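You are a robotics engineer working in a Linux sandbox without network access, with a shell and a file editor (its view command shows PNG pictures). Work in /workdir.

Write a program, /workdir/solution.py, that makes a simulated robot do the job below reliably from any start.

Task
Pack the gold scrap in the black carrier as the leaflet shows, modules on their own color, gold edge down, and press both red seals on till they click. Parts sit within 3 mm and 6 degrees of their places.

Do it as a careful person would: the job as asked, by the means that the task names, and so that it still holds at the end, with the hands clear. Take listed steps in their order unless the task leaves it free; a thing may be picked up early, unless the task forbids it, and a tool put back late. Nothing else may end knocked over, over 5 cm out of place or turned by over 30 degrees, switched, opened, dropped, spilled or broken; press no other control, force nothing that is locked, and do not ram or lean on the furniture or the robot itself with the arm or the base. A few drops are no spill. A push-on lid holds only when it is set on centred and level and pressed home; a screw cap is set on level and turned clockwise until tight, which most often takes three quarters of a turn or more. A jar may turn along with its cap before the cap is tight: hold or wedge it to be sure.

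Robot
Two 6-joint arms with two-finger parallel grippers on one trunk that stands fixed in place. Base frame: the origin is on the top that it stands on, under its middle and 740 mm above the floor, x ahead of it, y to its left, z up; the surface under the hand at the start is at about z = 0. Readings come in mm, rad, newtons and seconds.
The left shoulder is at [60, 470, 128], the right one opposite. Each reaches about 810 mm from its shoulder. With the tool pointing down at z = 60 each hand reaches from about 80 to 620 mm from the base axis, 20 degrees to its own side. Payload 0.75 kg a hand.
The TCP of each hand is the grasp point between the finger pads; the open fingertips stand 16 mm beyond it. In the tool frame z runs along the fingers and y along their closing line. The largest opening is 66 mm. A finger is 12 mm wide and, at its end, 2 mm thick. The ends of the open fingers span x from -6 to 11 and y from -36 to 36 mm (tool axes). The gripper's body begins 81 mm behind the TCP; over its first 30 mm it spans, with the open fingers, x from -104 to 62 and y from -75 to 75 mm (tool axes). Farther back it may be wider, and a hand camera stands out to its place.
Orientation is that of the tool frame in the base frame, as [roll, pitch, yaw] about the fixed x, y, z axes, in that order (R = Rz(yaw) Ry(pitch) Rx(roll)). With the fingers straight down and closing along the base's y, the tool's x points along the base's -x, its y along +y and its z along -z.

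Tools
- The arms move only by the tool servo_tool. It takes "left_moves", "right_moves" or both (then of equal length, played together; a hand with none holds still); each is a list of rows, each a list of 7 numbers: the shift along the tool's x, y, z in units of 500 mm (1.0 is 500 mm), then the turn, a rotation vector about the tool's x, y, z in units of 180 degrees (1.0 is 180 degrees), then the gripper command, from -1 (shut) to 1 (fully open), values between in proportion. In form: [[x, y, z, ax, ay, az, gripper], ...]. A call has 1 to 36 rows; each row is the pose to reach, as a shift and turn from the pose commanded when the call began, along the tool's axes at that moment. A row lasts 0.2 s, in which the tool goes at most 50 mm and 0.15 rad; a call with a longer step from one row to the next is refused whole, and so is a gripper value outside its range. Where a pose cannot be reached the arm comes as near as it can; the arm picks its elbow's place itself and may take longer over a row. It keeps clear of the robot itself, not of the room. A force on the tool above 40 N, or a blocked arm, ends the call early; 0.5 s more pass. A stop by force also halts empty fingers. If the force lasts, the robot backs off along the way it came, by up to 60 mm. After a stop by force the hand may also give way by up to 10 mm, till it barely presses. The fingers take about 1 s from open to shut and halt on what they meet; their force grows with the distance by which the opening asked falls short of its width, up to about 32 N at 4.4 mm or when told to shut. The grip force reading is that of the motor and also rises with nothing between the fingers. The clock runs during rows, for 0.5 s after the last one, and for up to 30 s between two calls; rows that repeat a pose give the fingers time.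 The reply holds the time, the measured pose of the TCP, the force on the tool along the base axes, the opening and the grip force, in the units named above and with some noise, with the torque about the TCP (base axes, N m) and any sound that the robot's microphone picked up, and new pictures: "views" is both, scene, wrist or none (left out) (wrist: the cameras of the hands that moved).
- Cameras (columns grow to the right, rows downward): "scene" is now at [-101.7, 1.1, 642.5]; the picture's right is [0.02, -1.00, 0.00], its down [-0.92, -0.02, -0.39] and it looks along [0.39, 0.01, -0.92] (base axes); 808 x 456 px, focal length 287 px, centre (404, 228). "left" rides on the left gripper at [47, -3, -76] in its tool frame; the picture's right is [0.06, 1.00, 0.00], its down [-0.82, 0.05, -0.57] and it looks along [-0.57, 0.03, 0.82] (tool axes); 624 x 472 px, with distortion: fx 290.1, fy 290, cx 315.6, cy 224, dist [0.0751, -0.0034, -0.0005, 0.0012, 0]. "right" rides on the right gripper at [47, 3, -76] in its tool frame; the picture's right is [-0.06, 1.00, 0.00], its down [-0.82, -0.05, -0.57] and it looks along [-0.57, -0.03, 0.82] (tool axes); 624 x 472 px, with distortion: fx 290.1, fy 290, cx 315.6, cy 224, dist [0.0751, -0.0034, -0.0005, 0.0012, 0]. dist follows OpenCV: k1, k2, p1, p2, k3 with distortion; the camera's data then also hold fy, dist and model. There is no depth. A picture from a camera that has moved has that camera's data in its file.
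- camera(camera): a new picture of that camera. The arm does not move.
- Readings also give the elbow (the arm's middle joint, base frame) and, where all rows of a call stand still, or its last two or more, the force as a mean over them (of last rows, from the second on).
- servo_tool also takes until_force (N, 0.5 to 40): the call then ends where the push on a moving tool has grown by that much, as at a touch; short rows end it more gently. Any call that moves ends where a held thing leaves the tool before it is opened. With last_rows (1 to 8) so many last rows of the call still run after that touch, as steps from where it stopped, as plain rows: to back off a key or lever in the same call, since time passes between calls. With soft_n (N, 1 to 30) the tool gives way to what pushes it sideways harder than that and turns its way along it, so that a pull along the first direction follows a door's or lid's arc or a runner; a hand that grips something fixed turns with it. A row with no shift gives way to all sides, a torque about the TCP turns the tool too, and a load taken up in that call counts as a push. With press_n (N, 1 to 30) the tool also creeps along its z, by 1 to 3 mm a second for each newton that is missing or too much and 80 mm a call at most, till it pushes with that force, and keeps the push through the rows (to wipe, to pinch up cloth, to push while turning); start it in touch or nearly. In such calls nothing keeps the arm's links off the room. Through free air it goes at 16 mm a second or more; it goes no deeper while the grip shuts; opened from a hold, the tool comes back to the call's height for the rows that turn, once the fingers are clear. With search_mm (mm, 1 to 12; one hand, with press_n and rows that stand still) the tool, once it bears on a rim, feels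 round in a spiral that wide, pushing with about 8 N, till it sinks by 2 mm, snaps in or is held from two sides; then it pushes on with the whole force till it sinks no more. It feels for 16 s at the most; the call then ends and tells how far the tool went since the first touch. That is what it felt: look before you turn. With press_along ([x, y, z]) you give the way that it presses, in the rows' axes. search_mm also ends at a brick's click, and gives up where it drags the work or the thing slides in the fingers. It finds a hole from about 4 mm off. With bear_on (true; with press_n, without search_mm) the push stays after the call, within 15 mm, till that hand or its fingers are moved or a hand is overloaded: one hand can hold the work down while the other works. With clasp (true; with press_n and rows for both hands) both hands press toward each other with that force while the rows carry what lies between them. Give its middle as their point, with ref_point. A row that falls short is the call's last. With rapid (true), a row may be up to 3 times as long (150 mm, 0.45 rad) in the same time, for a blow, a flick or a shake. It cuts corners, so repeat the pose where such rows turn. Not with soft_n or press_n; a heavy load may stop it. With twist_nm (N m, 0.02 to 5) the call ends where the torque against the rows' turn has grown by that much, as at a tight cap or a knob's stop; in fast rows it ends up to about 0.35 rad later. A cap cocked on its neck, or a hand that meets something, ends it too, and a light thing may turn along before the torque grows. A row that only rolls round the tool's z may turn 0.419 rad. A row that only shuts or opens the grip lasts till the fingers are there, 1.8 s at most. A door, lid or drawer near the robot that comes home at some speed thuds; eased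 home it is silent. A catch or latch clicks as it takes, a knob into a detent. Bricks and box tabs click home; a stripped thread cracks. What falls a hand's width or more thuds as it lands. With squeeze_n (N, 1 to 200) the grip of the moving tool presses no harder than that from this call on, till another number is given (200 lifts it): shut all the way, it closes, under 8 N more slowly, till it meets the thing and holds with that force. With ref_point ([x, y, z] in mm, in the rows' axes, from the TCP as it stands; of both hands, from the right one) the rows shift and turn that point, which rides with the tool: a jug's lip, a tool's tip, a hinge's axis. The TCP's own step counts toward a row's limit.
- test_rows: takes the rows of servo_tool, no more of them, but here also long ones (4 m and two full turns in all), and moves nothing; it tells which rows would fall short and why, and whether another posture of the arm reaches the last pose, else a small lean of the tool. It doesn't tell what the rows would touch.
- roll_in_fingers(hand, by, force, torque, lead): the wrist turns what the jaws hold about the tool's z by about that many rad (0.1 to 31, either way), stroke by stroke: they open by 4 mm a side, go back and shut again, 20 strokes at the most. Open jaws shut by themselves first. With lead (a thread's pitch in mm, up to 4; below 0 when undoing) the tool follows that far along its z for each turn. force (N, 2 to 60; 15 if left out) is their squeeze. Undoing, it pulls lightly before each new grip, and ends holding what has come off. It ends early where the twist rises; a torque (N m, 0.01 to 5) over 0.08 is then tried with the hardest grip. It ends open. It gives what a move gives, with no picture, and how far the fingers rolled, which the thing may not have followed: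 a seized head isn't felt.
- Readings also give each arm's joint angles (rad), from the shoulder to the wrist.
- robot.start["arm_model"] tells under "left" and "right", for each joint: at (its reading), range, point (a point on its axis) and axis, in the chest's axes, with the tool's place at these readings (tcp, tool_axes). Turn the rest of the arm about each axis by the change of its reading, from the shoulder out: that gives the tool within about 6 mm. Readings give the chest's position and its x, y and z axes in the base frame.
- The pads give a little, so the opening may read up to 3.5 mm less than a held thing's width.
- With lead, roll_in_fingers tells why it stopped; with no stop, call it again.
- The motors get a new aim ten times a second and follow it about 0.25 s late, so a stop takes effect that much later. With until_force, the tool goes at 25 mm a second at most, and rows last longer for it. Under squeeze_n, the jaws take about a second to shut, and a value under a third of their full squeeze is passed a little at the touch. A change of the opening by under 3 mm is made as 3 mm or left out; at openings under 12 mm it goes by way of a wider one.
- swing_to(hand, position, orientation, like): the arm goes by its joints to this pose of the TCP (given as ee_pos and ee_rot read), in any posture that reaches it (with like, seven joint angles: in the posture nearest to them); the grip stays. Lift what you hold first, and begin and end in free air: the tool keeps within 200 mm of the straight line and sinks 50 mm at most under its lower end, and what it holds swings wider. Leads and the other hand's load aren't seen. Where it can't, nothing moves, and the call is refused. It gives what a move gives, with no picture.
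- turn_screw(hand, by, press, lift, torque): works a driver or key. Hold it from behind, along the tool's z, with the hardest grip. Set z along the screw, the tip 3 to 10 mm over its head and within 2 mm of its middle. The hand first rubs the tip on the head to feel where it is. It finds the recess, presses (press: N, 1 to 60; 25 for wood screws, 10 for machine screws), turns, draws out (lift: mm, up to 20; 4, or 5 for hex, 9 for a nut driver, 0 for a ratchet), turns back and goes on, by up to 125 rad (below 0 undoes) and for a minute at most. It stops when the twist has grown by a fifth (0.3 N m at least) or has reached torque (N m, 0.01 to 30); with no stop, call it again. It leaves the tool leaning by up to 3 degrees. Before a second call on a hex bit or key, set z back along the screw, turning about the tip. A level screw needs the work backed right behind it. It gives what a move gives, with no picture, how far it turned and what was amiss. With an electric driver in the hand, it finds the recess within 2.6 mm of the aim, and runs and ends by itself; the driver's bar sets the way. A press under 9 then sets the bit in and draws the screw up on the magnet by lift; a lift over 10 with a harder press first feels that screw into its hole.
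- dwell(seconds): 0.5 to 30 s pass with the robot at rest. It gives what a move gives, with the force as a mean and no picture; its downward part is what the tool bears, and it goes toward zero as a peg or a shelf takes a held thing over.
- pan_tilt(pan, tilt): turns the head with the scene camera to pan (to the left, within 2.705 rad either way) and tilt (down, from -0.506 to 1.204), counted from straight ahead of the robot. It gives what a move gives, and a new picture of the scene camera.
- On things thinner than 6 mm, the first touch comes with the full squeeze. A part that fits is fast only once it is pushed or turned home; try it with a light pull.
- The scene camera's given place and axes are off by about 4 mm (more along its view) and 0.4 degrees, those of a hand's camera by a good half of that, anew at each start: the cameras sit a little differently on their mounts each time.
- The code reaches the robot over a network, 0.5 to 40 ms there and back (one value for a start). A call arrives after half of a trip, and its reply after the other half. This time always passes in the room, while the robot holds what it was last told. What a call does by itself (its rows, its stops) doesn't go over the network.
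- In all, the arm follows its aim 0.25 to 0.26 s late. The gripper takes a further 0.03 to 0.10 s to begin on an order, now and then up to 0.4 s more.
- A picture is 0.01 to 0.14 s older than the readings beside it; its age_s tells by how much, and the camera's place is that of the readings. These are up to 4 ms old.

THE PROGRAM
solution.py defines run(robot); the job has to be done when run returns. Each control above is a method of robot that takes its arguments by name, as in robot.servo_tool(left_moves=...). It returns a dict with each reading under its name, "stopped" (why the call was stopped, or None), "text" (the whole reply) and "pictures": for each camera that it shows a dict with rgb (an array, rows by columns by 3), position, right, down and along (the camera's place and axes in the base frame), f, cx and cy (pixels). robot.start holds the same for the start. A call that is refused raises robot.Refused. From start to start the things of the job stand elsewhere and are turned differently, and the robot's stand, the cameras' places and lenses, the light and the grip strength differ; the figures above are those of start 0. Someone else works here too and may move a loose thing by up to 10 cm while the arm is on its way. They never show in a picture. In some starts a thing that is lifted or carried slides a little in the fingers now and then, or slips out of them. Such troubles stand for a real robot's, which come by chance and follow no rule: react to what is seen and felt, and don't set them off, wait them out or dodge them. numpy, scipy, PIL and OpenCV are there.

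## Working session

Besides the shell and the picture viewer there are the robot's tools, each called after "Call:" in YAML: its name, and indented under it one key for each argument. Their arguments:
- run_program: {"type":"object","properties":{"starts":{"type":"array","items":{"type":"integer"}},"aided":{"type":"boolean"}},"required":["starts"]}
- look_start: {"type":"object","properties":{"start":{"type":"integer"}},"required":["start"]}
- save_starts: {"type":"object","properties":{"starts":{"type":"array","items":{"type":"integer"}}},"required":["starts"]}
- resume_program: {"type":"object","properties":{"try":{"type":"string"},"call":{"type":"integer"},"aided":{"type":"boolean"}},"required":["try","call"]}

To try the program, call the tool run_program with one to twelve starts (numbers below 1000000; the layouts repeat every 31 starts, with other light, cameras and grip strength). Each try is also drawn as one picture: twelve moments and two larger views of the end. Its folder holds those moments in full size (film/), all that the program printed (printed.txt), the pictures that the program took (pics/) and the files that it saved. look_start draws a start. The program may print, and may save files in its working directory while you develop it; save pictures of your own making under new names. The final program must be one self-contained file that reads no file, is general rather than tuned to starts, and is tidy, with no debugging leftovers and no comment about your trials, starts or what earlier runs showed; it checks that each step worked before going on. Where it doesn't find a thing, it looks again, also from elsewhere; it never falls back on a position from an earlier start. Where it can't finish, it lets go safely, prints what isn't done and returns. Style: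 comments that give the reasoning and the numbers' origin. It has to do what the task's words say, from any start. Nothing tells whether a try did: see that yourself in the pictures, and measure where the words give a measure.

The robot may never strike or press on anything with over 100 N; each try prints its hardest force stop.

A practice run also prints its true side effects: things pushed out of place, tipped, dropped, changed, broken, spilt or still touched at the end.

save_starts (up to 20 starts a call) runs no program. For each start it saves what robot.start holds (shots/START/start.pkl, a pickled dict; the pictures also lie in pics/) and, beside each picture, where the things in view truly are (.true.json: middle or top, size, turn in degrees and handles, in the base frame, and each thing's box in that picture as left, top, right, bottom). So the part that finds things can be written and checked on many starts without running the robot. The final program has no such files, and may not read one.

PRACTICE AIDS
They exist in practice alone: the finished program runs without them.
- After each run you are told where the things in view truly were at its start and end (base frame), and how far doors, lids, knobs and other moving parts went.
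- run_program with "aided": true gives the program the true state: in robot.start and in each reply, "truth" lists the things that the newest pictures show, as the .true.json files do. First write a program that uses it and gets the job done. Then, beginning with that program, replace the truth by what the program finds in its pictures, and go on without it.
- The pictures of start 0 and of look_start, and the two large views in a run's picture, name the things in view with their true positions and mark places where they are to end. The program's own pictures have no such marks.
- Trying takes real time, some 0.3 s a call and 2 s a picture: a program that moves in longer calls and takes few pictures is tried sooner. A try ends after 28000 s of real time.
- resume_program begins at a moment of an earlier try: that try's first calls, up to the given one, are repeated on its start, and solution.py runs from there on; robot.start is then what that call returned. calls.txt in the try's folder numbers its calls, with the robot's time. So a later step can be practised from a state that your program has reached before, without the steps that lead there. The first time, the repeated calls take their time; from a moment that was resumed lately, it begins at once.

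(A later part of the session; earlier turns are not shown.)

```bash
cd /workdir; cat src/s4_arms.py src/s6_plan.py
```

```text
# ----------------------------------------------------------------------------
# The arms
# ----------------------------------------------------------------------------
JOINT_ERROR = np.full(6, 0.025)     # readings are off by up to 6 degrees in all, anew at each start
PLAY = np.array([1.0, 1.0, 1.0, 0.004, 0.004, 0.004])       # flex and backlash, which vary with posture
MOUNT_ERROR = np.array([2, 2, 2, 0.003, 0.003, 0.003])
SAG = np.array([0, 0.012, 0.008, 0, 0, 0])                  # shoulder and elbow rest below their aim
# Friction lets each joint stop anywhere within some 4 to 10 mrad of its aim.  Swung out by
# more than twice that and brought back, it always comes from one side and stops repeatably.
SWING = np.array([0.018, 0, 0, 0.025, 0.025, 0.03])
SLACK = np.array([0.004, 0.016, 0.013, 0, 0, 0])            # how far an aim must go back to reverse a joint
ROW_SHIFT, ROW_TURN, ROWS = 40.0, 0.11, 18                  # well inside servo_tool's limits


class Trouble(Exception):
    """A step did not work; it may be tried again."""


@functools.lru_cache(16)
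def gripper_balls(width):
    """The gripper as balls (x, y, z, radius) in the tool frame; the radii include some leeway."""
    balls = [(x, y, -93, 24) for x in (-16, 16) for y in range(-60, 61, 20)]                 # rail
    balls += [(48, 0, -81, 21)]                                                              # camera
    balls += [(x, y, z, 24) for x, z in ((-60, -130), (-96, -121)) for y in (-17, 17)]       # bracket
    balls += [(0, 0, z, 50) for z in (-135, -170, -205)]                                     # wrist
    for height in (0, 3, 6, 10, 14, 19, 25, 32, 40, 50, 62, 76):   # the fingers taper to their tips
        half, thick, radius = min(5 + 0.4 * height, 29), min(2 + 0.435 * height, 26), 0.03 * height
        balls += [(TIP[0] + x, side * (width / 2 + y), TIP[2] - height, radius) for side in (-1, 1)
                  for x in np.linspace(-half, half, 4 if height < 12 else 6) for y in (0, thick)]
    return np.array(balls, float)


def gripper_shape(width):
    """The gripper as boxes, for what it hides from the other hand's camera."""
    s = Shape()
    s.box(0, 0, 34, 76, -108, -78)
    s.box(0, 0, 45, 45, -200, -108)
    for low, high in zip((0, 6, 13, 22, 35, 53), (6, 13, 22, 35, 53, 94)):
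        half, thick = min(5 + 0.4 * high, 29), min(2 + 0.435 * high, 26)
        for side in (-1, 1):
            s.box(TIP[0], side * (width + thick - 1) / 2, half, (thick + 1) / 2, TIP[2] - high, TIP[2] - low)
    return s


def moved_balls(T, balls):
    return np.c_[apply(T, balls[:, :3]), balls[:, 3]]


def arm_balls(shoulder, q):
    """Upper arm and forearm, which are about 70 mm thick."""
    upper = shift(*shoulder) @ turn(2, q[0]) @ turn(1, q[1])
    elbow = apply(upper, UPPER_ARM)
    wrist = apply(upper @ shift(*UPPER_ARM) @ turn(1, q[2]), [0, 0, FOREARM])
    return np.c_[np.vstack([np.linspace(shoulder, elbow, 6)[3:], np.linspace(elbow, wrist, 6)[1:]]), np.full(8, 52)]


def strain(q):
    """How awkward a posture is: infinite beyond the joints' ranges, high with the arm stretched."""
    room = np.minimum(q - JOINT_MIN, JOINT_MAX - q)
    if room.min() < 0:
        return np.inf
    return (np.maximum(0, 1 - room / [0.2, 0.2, 0.6, 0.2, 0.2, 0.2]) ** 2) @ [2, 2, 6, 2, 2, 2]


class Arm:
    """One arm.  Poses are true ones; joint angles and aim are in terms of the readings."""

    def __init__(self, start, call, kalman, side):
        self.call, self.kalman, self.side = call, kalman, side
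        self.shoulder = np.add(start["chest position"], start["arm_model"][side]["point"][1])
        self.offsets, self.play, self.mount_error = kalman.add(JOINT_ERROR), kalman.add(PLAY), kalman.add(MOUNT_ERROR)
        self.q = None
        self.read(start)
        self.aim = forward(self.shoulder, self.q)
        self.mount = inv(self.aim) @ camera_pose(start["pictures"][side])
        self.fingers = Thing(kalman, "fingers", EYE, FIXED, self)
        self.opening, self.lead, self.held, self.grasp = OPEN, -SAG, None, None
        self.parked = self.calibrated = False

    def read(self, reply):
        rot = Rotation.from_euler("xyz", reply[self.side + "_ee_rot"]).as_matrix()
        self.locate(pose(rot, reply[self.side + "_ee_pos"]))
        self.width, self.reply = reply[self.side + "_width"], reply
        self.shape = gripper_shape(self.width)

    def locate(self, reading):
        q = inverse(self.shoulder, reading)
        if self.q is not None:
            self.kalman.forget(self.play, PLAY, 0.99 * np.exp(-norm(q - self.q) / 0.5))
        self.q = q

    def world(self, x=None):
        x = self.kalman.x if x is None else x
        return nudged(forward(self.shoulder, self.q + x[self.offsets]), x[self.play])

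    def unknowns(self):
        return np.r_[self.offsets, self.play]

    def camera_mount(self, x=None):
        return self.mount @ nudged(EYE, (self.kalman.x if x is None else x)[self.mount_error])

    def joints(self, T):
        """What the joints read with the tool truly at T."""
        return inverse(self.shoulder, nudged(T, -self.kalman.x[self.play])) - self.kalman.x[self.offsets]

    def balls(self, q, gripper):
        true = q + self.kalman.x[self.offsets]
        return np.vstack([moved_balls(forward(self.shoulder, true), gripper), arm_balls(self.shoulder, true)])

    def work_space(self, T):
        """The room that the arm takes up as it works at T and above."""
        return np.vstack([self.balls(self.joints(raised(T, height)), gripper_balls(OPEN)) for height in (0, 45, 90)])

    def send(self, aims, **options):
        """One servo_tool call through these aims."""
        steps = [inv(self.aim) @ T for T in aims]
        rows = [[*(D[:3, 3] / 500), *(rotvec(D) / np.pi), 2 * self.opening / OPEN - 1] for D in steps]
        self.call("servo_tool", **{self.side + "_moves": np.array(rows).tolist()}, **options)
        self.aim, self.parked = aims[-1], False
        if self.reply["stopped"] or "press_n" in options:       # the robot then holds the place where it stands
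            self.aim = forward(self.shoulder, self.q)
        return self.reply["stopped"]

    def follow(self, path, **options):
        """Move through these joint readings, in as many rows as it takes."""
        q, aims = inverse(self.shoulder, self.aim), []
        for goal in path:
            goal = np.clip(goal + self.lead, JOINT_MIN - 0.03, JOINT_MAX + 0.03)
            ends = [forward(self.shoulder, p) for p in np.linspace(q, goal, 5)]
            steps = np.array([gap(a, b) for a, b in zip(ends, ends[1:])])
            count = int(4 * max(norm(steps[:, :3]).max() / ROW_SHIFT, norm(steps[:, 3:]).max() / ROW_TURN)) + 1
            aims += [forward(self.shoulder, p) for p in np.linspace(q, goal, count + 1)[1:]]
            q = goal
        for i in range(0, len(aims), ROWS):
            stopped = self.send(aims[i:i + ROWS], **options)
            if stopped:
                raise Trouble(f"the {self.side} arm was stopped: {stopped}")

    def glide(self, start, goal, step=3.0):
        """The joint path along a straight line, in rows of step mm."""
        d = gap(goal, start)
        count = int(np.ceil(max(norm(d[:3]), 100 * norm(d[3:])) / step - 1e-6))
        return [self.joints(nudged(start, d * (i + 1) / count)) for i in range(count)]

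    def grip(self, opening):
        self.opening = min(opening, OPEN)
        self.send([self.aim])

    def approach(self, T, away, onward=()):
        """Back off from T, swing every joint to one side, come in slowly and go on along a joint path."""
        far, near = self.joints(shift(*(40 * away)) @ T), shift(*(12 * away)) @ T
        back = [self.joints(shift(*(18 * away)) @ T)] if norm(gap(self.world(), T)[:3]) < 15 else []
        self.follow(back + [far, far + SWING, far + SWING, far, self.joints(near), self.joints(near)]
                    + self.glide(near, T) + list(onward))

    def learn(self, T, gain):
        """Where the joints stop short of T this time, they will the next: lead them by as much."""
        self.lead = self.lead + gain * np.clip(self.joints(T) - self.q, -0.02, 0.02)

    def back_off(self, away, distance):
        """Leave in a straight line the way it came, taking up the joints' slack at once."""
        path = self.glide(self.world(), shift(*(distance * away)) @ self.world(), 10)
        slack = SLACK * np.clip((path[1] - self.q) / 0.01, -1, 1)
        self.follow([q + slack for q in path])

    def press_down(self, force):
        """Press straight down for three seconds: the soft arm needs two to build up the force."""
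        self.send([self.aim] * 15, press_n=force, press_along=(self.world()[:3, :3].T @ -UP).tolist())

    def joint_readings(self, q):
        """All seven joints as the robot counts them: the third is fixed, the left arm is mirrored."""
        sign = -1 if self.side == "left" else 1
        return [sign * q[0], q[1], 0.0, q[2], sign * q[3], q[4], sign * q[5]]

    def park_pose(self):
        """Above the arm's own base, where it hides nothing on the table from the scene camera."""
        side = np.sign(self.shoulder[1])
        return shift(self.shoulder[0], self.shoulder[1], 260) @ turn(2, 0.3 * side) @ shift(190) @ DOWN

    def swing(self, T):
        angles = Rotation.from_matrix(T[:3, :3]).as_euler("xyz")
        self.call("swing_to", hand=self.side, position=T[:3, 3].tolist(), orientation=angles.tolist(),
                  like=np.array(self.joint_readings(inverse(self.shoulder, T))).tolist())
        self.aim = forward(self.shoulder, self.q) if self.reply["stopped"] else T


class Obstacles:
    """The table, the things' boxes and the robot's own parts."""

    def __init__(self, placed_boxes, balls=np.zeros((0, 4))):
        self.balls = balls
        self.rot = np.concatenate([np.tile(T[:3, :3], (len(boxes), 1, 1)) for T, boxes in placed_boxes])
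        self.middle = np.vstack([apply(T, boxes[:, :3]) for T, boxes in placed_boxes])
        self.half = np.vstack([boxes[:, 3:] for _, boxes in placed_boxes])

    def clearance(self, balls, enough=20.0):
        points, radii = balls[:, :3], balls[:, 3]
        least = min(enough, (points[:, 2] - radii).min())
        reach = np.einsum("nij,nj->ni", abs(self.rot), self.half) + enough
        near = (abs(points[:, None] - self.middle) < reach + radii[:, None, None]).all(2)
        i, n = near.nonzero()
        if len(i):
            out = abs(np.einsum("kij,ki->kj", self.rot[n], points[i] - self.middle[n])) - self.half[n]
            least = min(least, (norm(np.maximum(out, 0)) + np.minimum(out.max(1), 0) - radii[i]).min())
        if len(self.balls):
            least = min(least, ball_clearance(balls, self.balls))
        return least


def ball_clearance(a, b):
    return (cdist(a[:, :3], b[:, :3]) - a[:, 3:] - b[:, 3]).min()


# ----------------------------------------------------------------------------
# Choosing arms and grasps
# ----------------------------------------------------------------------------
HOVER = 60.0                        # this far above a grasp or a seat, a load clears the carrier's posts
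LEANS = np.arange(-40, 41, 10) * DEG


class Grasp:
    """A pinch: the tool's pose in the thing's frame, and the opening before and after."""

    def __init__(self, tips, facing, lean, width, opening, cost=0.0, places=True):
        # Leaning lowers one corner of the 10 mm wide tips, so they are raised by as much.
        self.T = shift(*tips) @ facing @ shift(z=-5 * abs(np.sin(lean))) @ turn(1, lean) @ shift(*-TIP)
        self.width, self.opening, self.cost = width, opening, cost + (lean / (25 * DEG)) ** 2
        self.places = places        # whether the thing can be seated from this grasp
        self.on_rim = width < 5     # a module then shows its own hand's camera too little to be tracked


def side_grasps(places_x, depths, height):
    """For a long thing that has fallen on its side: across its height, to be passed to the other hand."""
    return [Grasp((x, side * depth, height / 2), turn(0, side * np.pi / 2) @ turn(2, half) @ DOWN, lean,
                  height, height + 12, depths[0] - depth, places=False)
            for x, depth, side, half, lean in itertools.product(places_x, depths, (-1, 1), (0, np.pi), LEANS[::2])]


def grasps(kind):
    quarters = [turn(2, k * np.pi / 2) @ DOWN for k in range(4)]
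    if kind in MODULES:
        # On the bare strip under the top edge, and off the middle: there the fingers miss the
        # posts, and the camera can see the near end.  Neighbours stand 20 mm apart.
        return [Grasp((x, 0, MODULE_HEIGHT - 11), facing, lean, 3.0, 16, (abs(x) - 32) / 30, x * facing[0, 0] > 0)
                for x, facing, lean in itertools.product((-54, -44, -32, 32, 44, 54), quarters[::2], LEANS)
                ] + side_grasps((-30, 0, 30), (3, 1, -1), MODULE_HEIGHT)
    if kind in CHIP_HALF:           # as deep as whatever the chip lies on allows
        width = 2 * CHIP_HALF[kind]
        return [Grasp((0, 0, z), facing, lean, width, width + 11, 1.5 * (z - 1.2))
                for z, facing, lean in itertools.product((1.2, 3.5), quarters, LEANS)]
    if kind == "seal":              # with the steepest leans, one on its side can be stood up
        return [Grasp((0, 0, 7.5), turn(2, k * np.pi / 8) @ DOWN, lean, 2 * SEAL_RADIUS, 32)
                for k in range(16) for lean in np.arange(-50, 51, 10) * DEG]
    if kind == "bar":
        return ([Grasp((0, 0, 4), facing, lean, 15.8, 34) for facing in quarters[::2] for lean in LEANS]
                + side_grasps((-50, 50), (4,), BAR_HEIGHT))
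    return [Grasp((0, 0, LID_TOP + 3), facing, lean, 18, 34) for facing in quarters[::2] for lean in LEANS]


def turned_copies(kind, T):
    """All the poses in which a thing looks the same as in T."""
    count = min(16, 360 // SHAPES[kind].period)
    return [T @ turn(2, 2 * np.pi * k / count) for k in range(count)]


def reach_cost(arm, T):
    return max(strain(arm.joints(T)), strain(arm.joints(raised(T, HOVER))))


def cheapest(options, extra):
    """The best of (cost, ...) options once a slow extra cost is added; None if all are infinite."""
    best = (np.inf, None)
    for option in sorted(options, key=lambda option: option[0]):
        if option[0] >= best[0]:
            break
        cost = option[0] + extra(*option[1:])
        if cost < best[0]:
            best = (cost, *option[1:])
    return best if best[0] < np.inf else None


class Planner:
    """Ways to bring one thing from where it is to one of its goals."""

    def __init__(self, cell, thing):
        self.cell, self.thing, self.grasps = cell, thing, grasps(thing.kind)
        self.obstacles = cell.obstacles(without=[thing])
        self.holds = [(0, arm, arm.grasp) for arm in cell.arms if arm.held is thing] or self.stances(thing.world())

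    def crowding(self, arm, T, grasp):
        """What it costs that the hand comes close to other things as it holds the thing in pose T."""
        clearance = self.obstacles.clearance(arm.balls(arm.joints(T @ grasp.T), gripper_balls(grasp.opening)))
        return np.inf if clearance < 0.3 else 3 * max(0, 1 - clearance / 6) ** 2

    def stances(self, T):
        """(cost, arm, grasp) for each way to get at the thing in pose T, from no more than 60 degrees aside."""
        options = [(reach_cost(arm, T @ g.T) + g.cost + 0.3 * arm.parked, arm, g)
                   for g in self.grasps if (T @ g.T)[2, 2] < -0.5 for arm in self.cell.arms]
        options = [(cost + self.crowding(arm, T, g), arm, g) for cost, arm, g in options if cost < np.inf]
        return [option for option in options if option[0] < np.inf]

    def direct(self, holds, goals):
        """(cost, arm, grasp, goal): the arm that picks the thing up also sets it down."""
        options = [(cost + reach_cost(arm, goal @ g.T), arm, g, goal) for cost, arm, g in holds if g.places for goal in goals]
        return cheapest(options, lambda arm, g, goal: self.crowding(arm, goal, g))

    def free_spots(self):
        """Places on the table with room round the thing, those easiest for both arms first."""
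        outline = self.thing.shape.surface(10)
        outline = np.c_[outline[:, :2], np.full(len(outline), 30), np.full(len(outline), 28)]
        low = outline - (0, 0, 27, 28)
        spots = [shift(x, y) @ turn(2, a) for x in range(100, 460, 20) for y in range(-200, 201, 20)
                 for a in (0, np.pi / 2)]
        spots = [T for T in spots if self.obstacles.clearance(moved_balls(T, outline)) > 0
                 and self.obstacles.clearance(moved_balls(T, low * (1.5, 1.5, 1, 1))) > 2]
        return sorted(spots, key=lambda T: max(norm(T[:3, 3] - arm.shoulder) for arm in self.cell.arms))[::3]

    def relay(self, goals):
        """(cost, arm, grasp, spot): set it down on a free spot from which either arm can go on."""
        options = []
        for spot in self.free_spots()[:30]:
            first = self.direct(self.holds, turned_copies(self.thing.kind, spot))
            second = first and self.direct(self.stances(spot), goals)
            if second:
                options.append((first[0] + second[0], *first[1:]))
            if len(options) == 6:
                break
        return min(options, key=lambda option: option[0], default=None)

    def handover(self, goals):
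        """(cost, giver, grasp, meeting pose, taker's grasp): pass the thing from hand to hand."""
        takes = [take for goal in goals for take in self.stances(goal) if take[2].places]
        # A taker that does not reach the goal can at least pass it back the right way up.
        takes += [(15 + g.cost, arm, g) for arm in self.cell.arms for g in self.grasps if g.places]
        options = [(a + b, giver, give, take) for a, giver, give in self.holds for b, taker, take in takes
                   if taker is not giver and (b < 15 or not give.places)]

        def extra(giver, give, take):
            apart = ball_clearance(moved_balls(give.T, gripper_balls(give.opening)),
                                   moved_balls(take.T, gripper_balls(take.opening)))
            return np.inf if apart < 14 else (self.meeting(giver, give, take) or [np.inf])[0]
        best = cheapest(options, extra)
        return best and (*best[:3], self.meeting(*best[1:])[1], best[3])

    @functools.lru_cache(None)
    def meeting(self, giver, give, take):
        """(cost, pose of the thing) at which both hands can hold it at ease, low over the table."""
        taker, options = self.cell.other(giver), []
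        up = -unit(give.T[:3, 2] + take.T[:3, 2])
        level = pose(Rotation.align_vectors([[0, 0, 1]], [up])[0].as_matrix())
        for x, y, heading in itertools.product((190, 250, 310), (-60, 0, 60), np.arange(0, 360, 20) * DEG):
            T = shift(x, y, 85) @ turn(2, heading) @ level
            options.append((strain(giver.joints(raised(T @ give.T, 30))) + strain(taker.joints(raised(T @ take.T, 50))), T))

        def extra(T):
            a, b = (arm.balls(arm.joints(T @ g.T), gripper_balls(g.opening)) for arm, g in ((giver, give), (taker, take)))
            return 0 if min(ball_clearance(a, b), self.obstacles.clearance(np.vstack([a, b]))) >= 14 else np.inf
        return cheapest(options, extra)
```

```bash
cd /workdir; cat src/s5_cell.py
```

```text
# ----------------------------------------------------------------------------
# The work cell: what is where, and how to move among it
# ----------------------------------------------------------------------------
HEAD_ERROR = np.array([4, 4, 6, 0.008, 0.008, 0.008])       # 4 mm and 0.4 degrees, as specified
HEAD_TILT = 1.15                                            # shows the table from the trunk to its far edge
STANDING = np.array([2, 2, 0.2, 0.008, 0.008, 0.02])         # a module can lean in its slot
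TABLE_MIDDLE = np.array([320.0, 0, 0])


def lies(kind, fallen):
    """The ways a thing may wait to be picked up: (pose, doubt), the usual one first."""
    def rolled(height, angle, copies, doubt=PROPPED):
        return [(turn(2, 2 * np.pi * k / copies) @ shift(z=height) @ turn(0, angle * DEG), doubt) for k in range(copies)]

    if kind in CHIP_HALF:   # level on its foam block or on something else, or tipped off the block's edge
        return [(shift(z=PEDESTAL_TOP), LEVEL)] + rolled(13, 35, 4)
    if kind in MODULES:     # in a slot, flat on the table or on others, or leaning on them
        return (rolled(RACK_FLOOR, 0, 1) + rolled(2, 90, 2) + rolled(30, 90, 2)
                + rolled(RACK_FLOOR, 35, 2) + rolled(RACK_FLOOR, 65, 2))
    others = {"lid": rolled(15, 0, 1), "bar": rolled(25, 0, 1) + rolled(8, 90, 1),
              "seal": rolled(12, 0, 1, LEVEL) + rolled(SEAL_RADIUS, 90, 12, PROPPED * (1, 1, 1, 0.1, 0.1, 1))}
    return [(EYE, RESTING)] + (others.get(kind, []) if fallen else [])


class Cell:
    def __init__(self, robot):
        self.robot, self.kalman = robot, Filter()
        self.arms = [Arm(robot.start, self.call, self.kalman, side) for side in ("left", "right")]
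        self.head_error = self.kalman.add(HEAD_ERROR)
        self.things, self.carrier, self.clicked = [], None, False
        stand = Shape()
        stand.box(0, 0, 62, 62, 0, 700)
        for arm in self.arms:
            stand.box(*arm.shoulder[:2], 100, 100, 0, 25)
            stand.box(*arm.shoulder[:2], 60, 60, 0, 170)
        self.fixtures = [(EYE, stand.boxes)]

    def call(self, control, **arguments):
        """Use one of the robot's controls.  Both arms are read each time: an idle one creeps by millimetres."""
        try:
            reply = getattr(self.robot, control)(**arguments)
        except self.robot.Refused as refusal:
            raise Trouble(f"the robot refuses: {refusal}") from refusal
        for arm in self.arms:
            arm.read(reply)
        self.clicked |= any(line.startswith("heard") and ("snap" in line or "click" in line)
                            for line in reply["text"].splitlines())
        return reply

    def other(self, arm):
        return self.arms[arm is self.arms[0]]

    def all(self, kind):
        return [t for t in self.things if t.kind == kind]

    def obstacles(self, without=(), beside=None):
        """Everything that is not in a hand; beside an arm, the other arm and its load as well."""
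        placed = [(t.world(), t.shape.boxes) for t in self.things
                  if t not in without and (beside is None or t is not beside.held) and (t is self.carrier or not t.lost)]
        if beside is None:
            return Obstacles(self.fixtures + placed)
        other = self.other(beside)
        return Obstacles(self.fixtures + placed, other.balls(other.q, gripper_balls(other.width)))

    # -- moving ---------------------------------------------------------------
    def make_room(self, arm, T):
        """Send the other arm away if it is idle and stands near where this one is to work."""
        other = self.other(arm)
        if not other.held and ball_clearance(arm.work_space(T), other.balls(other.q, gripper_balls(OPEN))) < 15:
            self.park(other)

    def way(self, arm, T):
        """The plainest way to T that keeps clear of everything: (mm to spare, joint path)."""
        gripper = gripper_balls(max(arm.width, arm.opening))
        if arm.held:
            load = apply(arm.held.local(), arm.held.shape.surface(arm.held.shape.extent / 14 + 3))
            gripper = np.vstack([gripper, np.c_[load, np.zeros(len(load))]])
        obstacles, start, goal = self.obstacles(beside=arm), arm.world(), arm.joints(T)

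        def clearance(q):
            return obstacles.clearance(arm.balls(q, gripper))

        # Things may have been moved since they were seen, so a long way is at least as high as any of them.
        levels = (0 if norm(gap(T, start)[:3]) < 80 else 125, 170, 240)
        fold, stretch = np.array([0, -0.3, 0.2, 0, 0.1, 0]), np.array([0, 0.4, -0.7, 0, 0.3, 0])
        random, best = np.random.default_rng(0), (-np.inf, None)
        detours = list(itertools.product(levels, [0.5], (0 * fold, fold, stretch, 2 * fold, 2 * stretch)))
        detours += [(random.choice(levels), random.uniform(0, 1, 6), size * random.normal(size=6))
                    for size in np.linspace(0.1, 0.6, 250)]     # each joint moves early or late, and swerves
        for level, share, swerve in detours:
            a, b = (np.clip(arm.joints(raised(P, max(0, level - P[2, 3]))), JOINT_MIN, JOINT_MAX) for P in (start, T))
            path = [arm.q, a, np.clip(a + share * (b - a) + swerve, JOINT_MIN, JOINT_MAX), b, goal]
            if forward(arm.shoulder, path[2])[2, 3] < level - 40:
                continue
            steps = np.vstack([np.linspace(p, q, int(abs(q - p).max() / 0.03) + 2) for p, q in zip(path, path[1:])])
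            # Near either end the way need only be as free as that end is.
            ends = [(q, clearance(q)) for q in (arm.q, goal)] + [(q, max(3, clearance(q))) for q in (a, b)]
            need = np.minimum(18, np.min([free - 2 + 80 * norm(steps - q) for q, free in ends], 0))
            spare = np.inf
            for i in random.permutation(len(steps)):
                spare = min(spare, clearance(steps[i]) - need[i])
                if spare <= best[0]:
                    break
            if spare > best[0]:
                best = (spare, [q for p, q in zip(path, path[1:]) if norm(q - p) > 1e-3])
            if spare >= 0:
                break
        return best

    def travel(self, arm, T, yielding=False):
        other = self.other(arm)
        spare, path = self.way(arm, T)
        if spare < 0 and not (yielding or other.parked or other.held and other.world()[2, 3] < 150):
            with contextlib.suppress(Trouble):
                self.park(other, yielding=True)
            spare, path = self.way(arm, T)
        if spare < -12:
            raise Trouble(f"the {arm.side} arm has no free way")
        arm.follow(path + path[-1:] * 2)        # the last two rows let the arm come to rest

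    def park(self, arm, yielding=False):
        if not arm.parked:
            self.travel(arm, arm.park_pose(), yielding)
            arm.swing(arm.park_pose())      # an absolute pose, so the aim is known exactly again
            arm.parked = True

    # -- looking --------------------------------------------------------------
    def look(self, arm):
        picture = self.robot.camera(camera=arm.side)["pictures"][arm.side]
        arm.locate(camera_pose(picture) @ inv(arm.mount))
        view = View(picture, lambda x=None: arm.world(x) @ arm.camera_mount(x),
                    np.r_[arm.unknowns(), arm.mount_error], [self.other(arm)])
        if not arm.calibrated and arm.width > OPEN - 1:
            fit = Fit(self.kalman, view, arm.fingers, [])
            if fit.share > 0.6:
                self.kalman.accept(fit)
        view.mask_fingers(arm.camera_mount(), max(arm.width, 0))
        return view

    def overview(self, pan=0.0):
        """A picture from the head, with the hands out of the way."""
        for arm in self.arms:
            self.park(arm)
        picture = self.call("pan_tilt", pan=pan, tilt=HEAD_TILT)["pictures"]["scene"]
        given = camera_pose(picture)
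        return View(picture, lambda x=None: given @ nudged(EYE, (self.kalman.x if x is None else x)[self.head_error]),
                    self.head_error)

    def viewpoint(self, point, distances, arms, cost, busy=None):
        """The cheapest (arm, pose) with the point in sight above the fingers; None if there is none."""
        options, gripper = [], gripper_balls(OPEN)
        obstacles, screens = self.obstacles(), self.obstacles(without=[arm.held for arm in self.arms])
        for arm, distance in itertools.product(arms, distances):
            sight = shift(0.3 * distance - 47, 0, 76 - 0.95 * distance)     # 17 degrees off the tool's axis
            for heading, lean in itertools.product(np.arange(0, 360, 20) * DEG, np.array([0, 15, 30, 45]) * DEG):
                T = shift(*point) @ turn(2, heading) @ DOWN @ turn(1, -lean) @ sight
                q = arm.joints(T)
                options.append((strain(q) + 0.3 * norm(q - arm.q) + arm.parked + cost(T @ arm.mount), arm, T))
        for _, arm, T in sorted((o for o in options if o[0] < np.inf), key=lambda option: option[0]):
            balls, ray = arm.balls(arm.joints(T), gripper), np.linspace(apply(T, arm.mount[:3, 3]), point, 30)[:-8]
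            if (obstacles.clearance(balls) >= 15 and screens.clearance(np.c_[ray, np.zeros(22)]) > 0
                    and (busy is None or ball_clearance(balls, busy) >= 20)):
                return arm, T
        return None

    def look_at(self, point, distance, arms=None, unlike=()):
        """A picture of the point from above, and not from near these earlier camera poses."""
        def cost(camera):
            alike = any(norm(rotvec(inv(P) @ camera)) < 0.7
                        or norm(unit(P[:3, 3] - point) - unit(camera[:3, 3] - point)) < 0.35 for P in unlike)
            return np.inf if alike else 2 * np.arccos(unit(camera[:3, 3] - point)[2])

        found = self.viewpoint(point, [distance], arms or [arm for arm in self.arms if not arm.held], cost)
        if not found:
            raise Trouble("no hand camera can get a view of the place")
        arm, T = found
        if not self.other(arm).held:
            self.park(self.other(arm))
        arm.opening = OPEN
        self.travel(arm, T)
        return self.look(arm)

    def track(self, view, thing, doubt=PUSHED, enough=0.5, guess=None):
        """Refine a thing that may have moved by doubt: whether it was seen, or None if it is out of sight."""
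        fit = Fit(self.kalman, view, thing, self.things)
        if fit.share < 0.9 and doubt is not None:
            loosened, moved = self.refit(view, thing, doubt, guess)
            if moved.evidence > fit.evidence + 0.15 * abs(fit.evidence) + 0.4 and moved.share > enough:
                self.kalman.P, fit = loosened.P, moved
        if fit.share > enough:
            self.kalman.accept(fit)
        return None if fit.expected < 12 else fit.share > enough

    def refit(self, view, thing, doubt, guess):
        """The filter and the fit on the assumption that the thing has moved by about doubt."""
        loosened, aliases = Filter(self.kalman), []
        loosened.loosen(thing.block, doubt)
        if thing.kind in MODULES:
            facing = abs(unit(view.world()[:3, 3] - thing.centre()) @ thing.world()[:3, 1]) > 0.5
            if facing or not isinstance(thing.parent, Arm):     # edge on, the fingers hide a held one's end
                loosened.loosen(thing.block, np.r_[12 * thing.local()[:3, 0], 0, 0, 0][None])
            if facing:      # the row of packages also fits when it is shifted by one or two
                aliases = [shift(k * PITCH) for k in (-2, -1, 1, 2)]
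        fits = [Fit(loosened, view, thing, self.things, guess)]
        T = view.world() @ fits[0].relative(fits[0].x)
        fits += [Fit(loosened, view, thing, self.things, T @ alias) for alias in aliases]
        return loosened, max(fits, key=lambda fit: fit.evidence - fit.surprise / 10)

    def candidates(self, view, thing, middle, radius, others):
        """Rough poses at which the thing may be in the picture: (handicap, pose, doubt)."""
        shape, ways, eye = thing.shape, lies(thing.kind, thing.lost), view.world()[:3, 3]
        if thing.taken_from is not None:        # what slips as it is lifted mostly falls back
            yield 0, align(view, shape, thing.taken_from, 10, 6)[1], ways[0][1]
        if thing in self.things and thing.kind in ("carrier", "lid"):      # moved by 10 cm at most
            yield 0, align(view, shape, flattened(thing.world()), 125, 45)[1], RESTING
        # A module's colour shows anywhere along it, the other things' round their middle.
        reach, tried = shape.extent if thing.kind in MODULES else max(8, 0.55 * shape.blob), []
        for seed in seeds(view, shape, apply(ways[0][0], shape.anchor)[2], middle, radius, others):
            if len(tried) == 8 or any(norm(seed - earlier) < 0.7 * reach for earlier in tried):
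                continue
            tried.append(seed)
            for rank, (lie, doubt) in enumerate(ways):      # the unusual ways have more freedom to fit
                anchor = apply(lie, shape.anchor)
                on_ray = eye + (seed - eye) * (anchor[2] - eye[2]) / (seed[2] - eye[2])
                T = align(view, shape, shift(*(on_ray - anchor)) @ lie, reach, shape.period / 2)[1]
                if thing.lost and doubt is not RESTING:     # it may lie on top of anything
                    doubt = np.vstack([np.diag(doubt / (2, 2, 2, 1, 1, 2)), np.r_[15 * unit(seed - eye), 0, 0, 0]])
                yield 0.08 * (rank > 0), T, doubt

    def detect(self, view, thing, middle, radius, enough=0.55):
        """Seek a thing of this kind that is not yet accounted for, and place the thing there."""
        others = [t for t in self.things if thing not in (t, t.parent) and not t.lost]
        twins = [t for t in others if t.shape.colour == thing.shape.colour]
        taken = Obstacles(self.fixtures + [(t.world(), t.shape.boxes) for t in others])
        best, before, eye = (enough, None), (thing.base, thing.parent), view.world()[:3, 3]
        for handicap, T, doubt in self.candidates(view.without(twins), thing, middle, radius, others):
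            trial = Filter(self.kalman)
            trial.forget(thing.block, doubt)
            thing.base, thing.parent = T, None
            fit = Fit(trial, view, thing, self.things)
            centre, X = thing.centre(fit.x), fit.relative(fit.x)
            twin = any(norm(np.cross(t.centre() - eye, unit(centre - eye))) < t.shape.boxes[0, 3:5].min() + 6 for t in twins)
            load = [(X @ t.local(), t.shape.boxes) for t in self.things if t.parent is thing]
            whole = len(view.outline(thing.shape, X, load, masked=False)[0])
            merit = min(fit.share, fit.hits / (0.6 * whole + 3)) - handicap     # most of it must show
            if (merit > best[0] and norm(fit.x[thing.block][3:5]) < 20 * DEG and not twin
                    and centre[2] > -6 and taken.clearance(np.array([[*centre[:2], max(centre[2], 1), 0]])) > 0.5):
                best = (merit, T, doubt)
            if best[0] > 0.85:
                break
        thing.base, thing.parent = before
        if best[1] is None:
            return False
        thing.put(*best[1:])
        self.kalman.accept(Fit(self.kalman, view, thing, self.things))
        return True

    def confirm(self, thing, view):
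        """One picture may deceive and leaves the height in doubt; one from another side settles both."""
        self.kalman.loosen(thing.block, np.r_[5 * unit(thing.centre() - view.world()[:3, 3]), 0, 0, 0][None])
        second = self.look_at(thing.centre(), 190 + thing.shape.extent / 2, unlike=[view.world()])
        return self.track(second, thing, PUSHED, 0.55)

    def seen_from_head(self, thing, near):
        return any(self.detect(self.overview(pan), thing, TABLE_MIDDLE, TABLE_Y)
                   for pan in (0, 0.35 * np.sign(near[1] + 1e-6)))

    def seen_from_hands(self, thing, near):
        """Look close to a place, then where the head suspects the thing, then outward over the whole table."""
        def spots():
            yield from (near, near)
            if self.seen_from_head(thing, near):
                yield thing.centre() * (1, 1, 0)
            grid = [np.array([x, y, 0.0]) for x in (120, 320, 520) for y in range(-500, 501, 200)]
            yield from sorted(grid, key=lambda spot: norm(spot - near))

        tried = []
        for spot in spots():
            with contextlib.suppress(Trouble):      # some spots are out of both cameras' reach
                view = self.look_at(spot, 240 + thing.shape.extent / 2, unlike=tried if spot is near else ())
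                tried.append(view.world())
                if self.detect(view, thing, spot, 220) and self.confirm(thing, view):
                    return True
        return False

    def find(self, thing, near):
        """Find a thing anew.  The head sees the large things well enough; the small ones need a hand's camera."""
        if not (thing.shape.extent > 100 and self.seen_from_head(thing, near) or self.seen_from_hands(thing, near * (1, 1, 0))):
            raise Trouble(f"the {thing.kind} is nowhere to be seen")
        thing.lost = False
        if thing not in self.things:
            self.things.append(thing)

    # -- the first survey -----------------------------------------------------
    def survey_table(self):
        view, missing = self.overview(), []
        for kind, count in {"carrier": 1, "leaflet": 1, "rack": 1, "lid": 1, "bar": 1, "seal": 2, "large chip": 2}.items():
            for _ in range(count - len(self.all(kind))):
                thing = Thing(self.kalman, kind, EYE)
                found = self.detect(view, thing, TABLE_MIDDLE, TABLE_Y, 0.45)
                (self.things if found else missing).append(thing)
        for thing in missing:
            if thing.kind != "leaflet":
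                self.find(thing, TABLE_MIDDLE)
            elif self.seen_from_head(thing, TABLE_MIDDLE):      # it matters only as an obstacle
                self.things.append(thing)
        self.carrier = self.all("carrier")[0]

    def calibrate(self, arm):
        """Two views of the carrier tell most of what this arm's readings are off by."""
        seen = []
        for radius in (60, 20, 20, 20):
            view = self.look_at(self.carrier.world()[:3, 3], 300, [arm], seen)
            guess = align(view, self.carrier.shape, self.carrier.world(), radius, 10)[1]
            if self.track(view, self.carrier, PUSHED, 0.7, guess):
                seen.append(view.world())
            else:
                self.find(self.carrier, self.carrier.world()[:3, 3])
            if len(seen) == 2:
                arm.calibrated = True
                return
        raise Trouble(f"the {arm.side} camera does not see the carrier")

    def survey_rack(self):
        rack, seen = self.all("rack")[0], []
        for _ in range(3):
            view = self.look_at(rack.world()[:3, 3], 220, unlike=seen)
            seen.append(view.world())
            self.track(view, rack, PUSHED, 0.3)
            for y in RACK_Y:
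                T = rack.world() @ shift(0, y, RACK_FLOOR)
                if all(norm(t.world()[:3, 3] - T[:3, 3]) > 12 for t in self.things if t.kind in MODULES):
                    score, T, kind = max(((*align(view, SHAPES[kind], T, 8, 3), kind) for kind in MODULES),
                                         key=lambda option: option[0])
                    T = T @ shift(-(inv(rack.world()) @ T)[0, 3])       # it stands in the rack's middle
                    module = Thing(self.kalman, kind, T, STANDING)
                    if score > 0.25 and self.track(view, module, STANDING, 0.25):
                        self.things.append(module)
            if all(len(self.all(kind)) == 3 for kind in MODULES):
                break
        for kind in MODULES:    # one that is not in the rack is looked for when its turn comes
            for _ in range(3 - len(self.all(kind))):
                self.things.append(Thing(self.kalman, kind, rack.world()))
                self.things[-1].lost = True
        self.things.remove(rack)
        self.fixtures.append((rack.world(), rack.shape.boxes))

    def survey_chips(self):
        """The head sees the small chips poorly, but they wait among the large ones."""
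        near = np.mean([t.world()[:3, 3] for t in self.all("large chip")], 0)
        while len(self.all("small chip")) < 2:
            self.find(Thing(self.kalman, "small chip", EYE), near)
        for chip in self.all("large chip"):
            self.track(self.look_at(chip.centre(), 200), chip)
        for kind in CHIP_HALF:      # the foam blocks stay when the chips have left
            self.fixtures += [(shift(*t.world()[:2, 3]), np.array([[0, 0, 2, 40, 45, 2], [0, 0, 8, 11, 11, 7.5]]))
                              for t in self.all(kind)]
```

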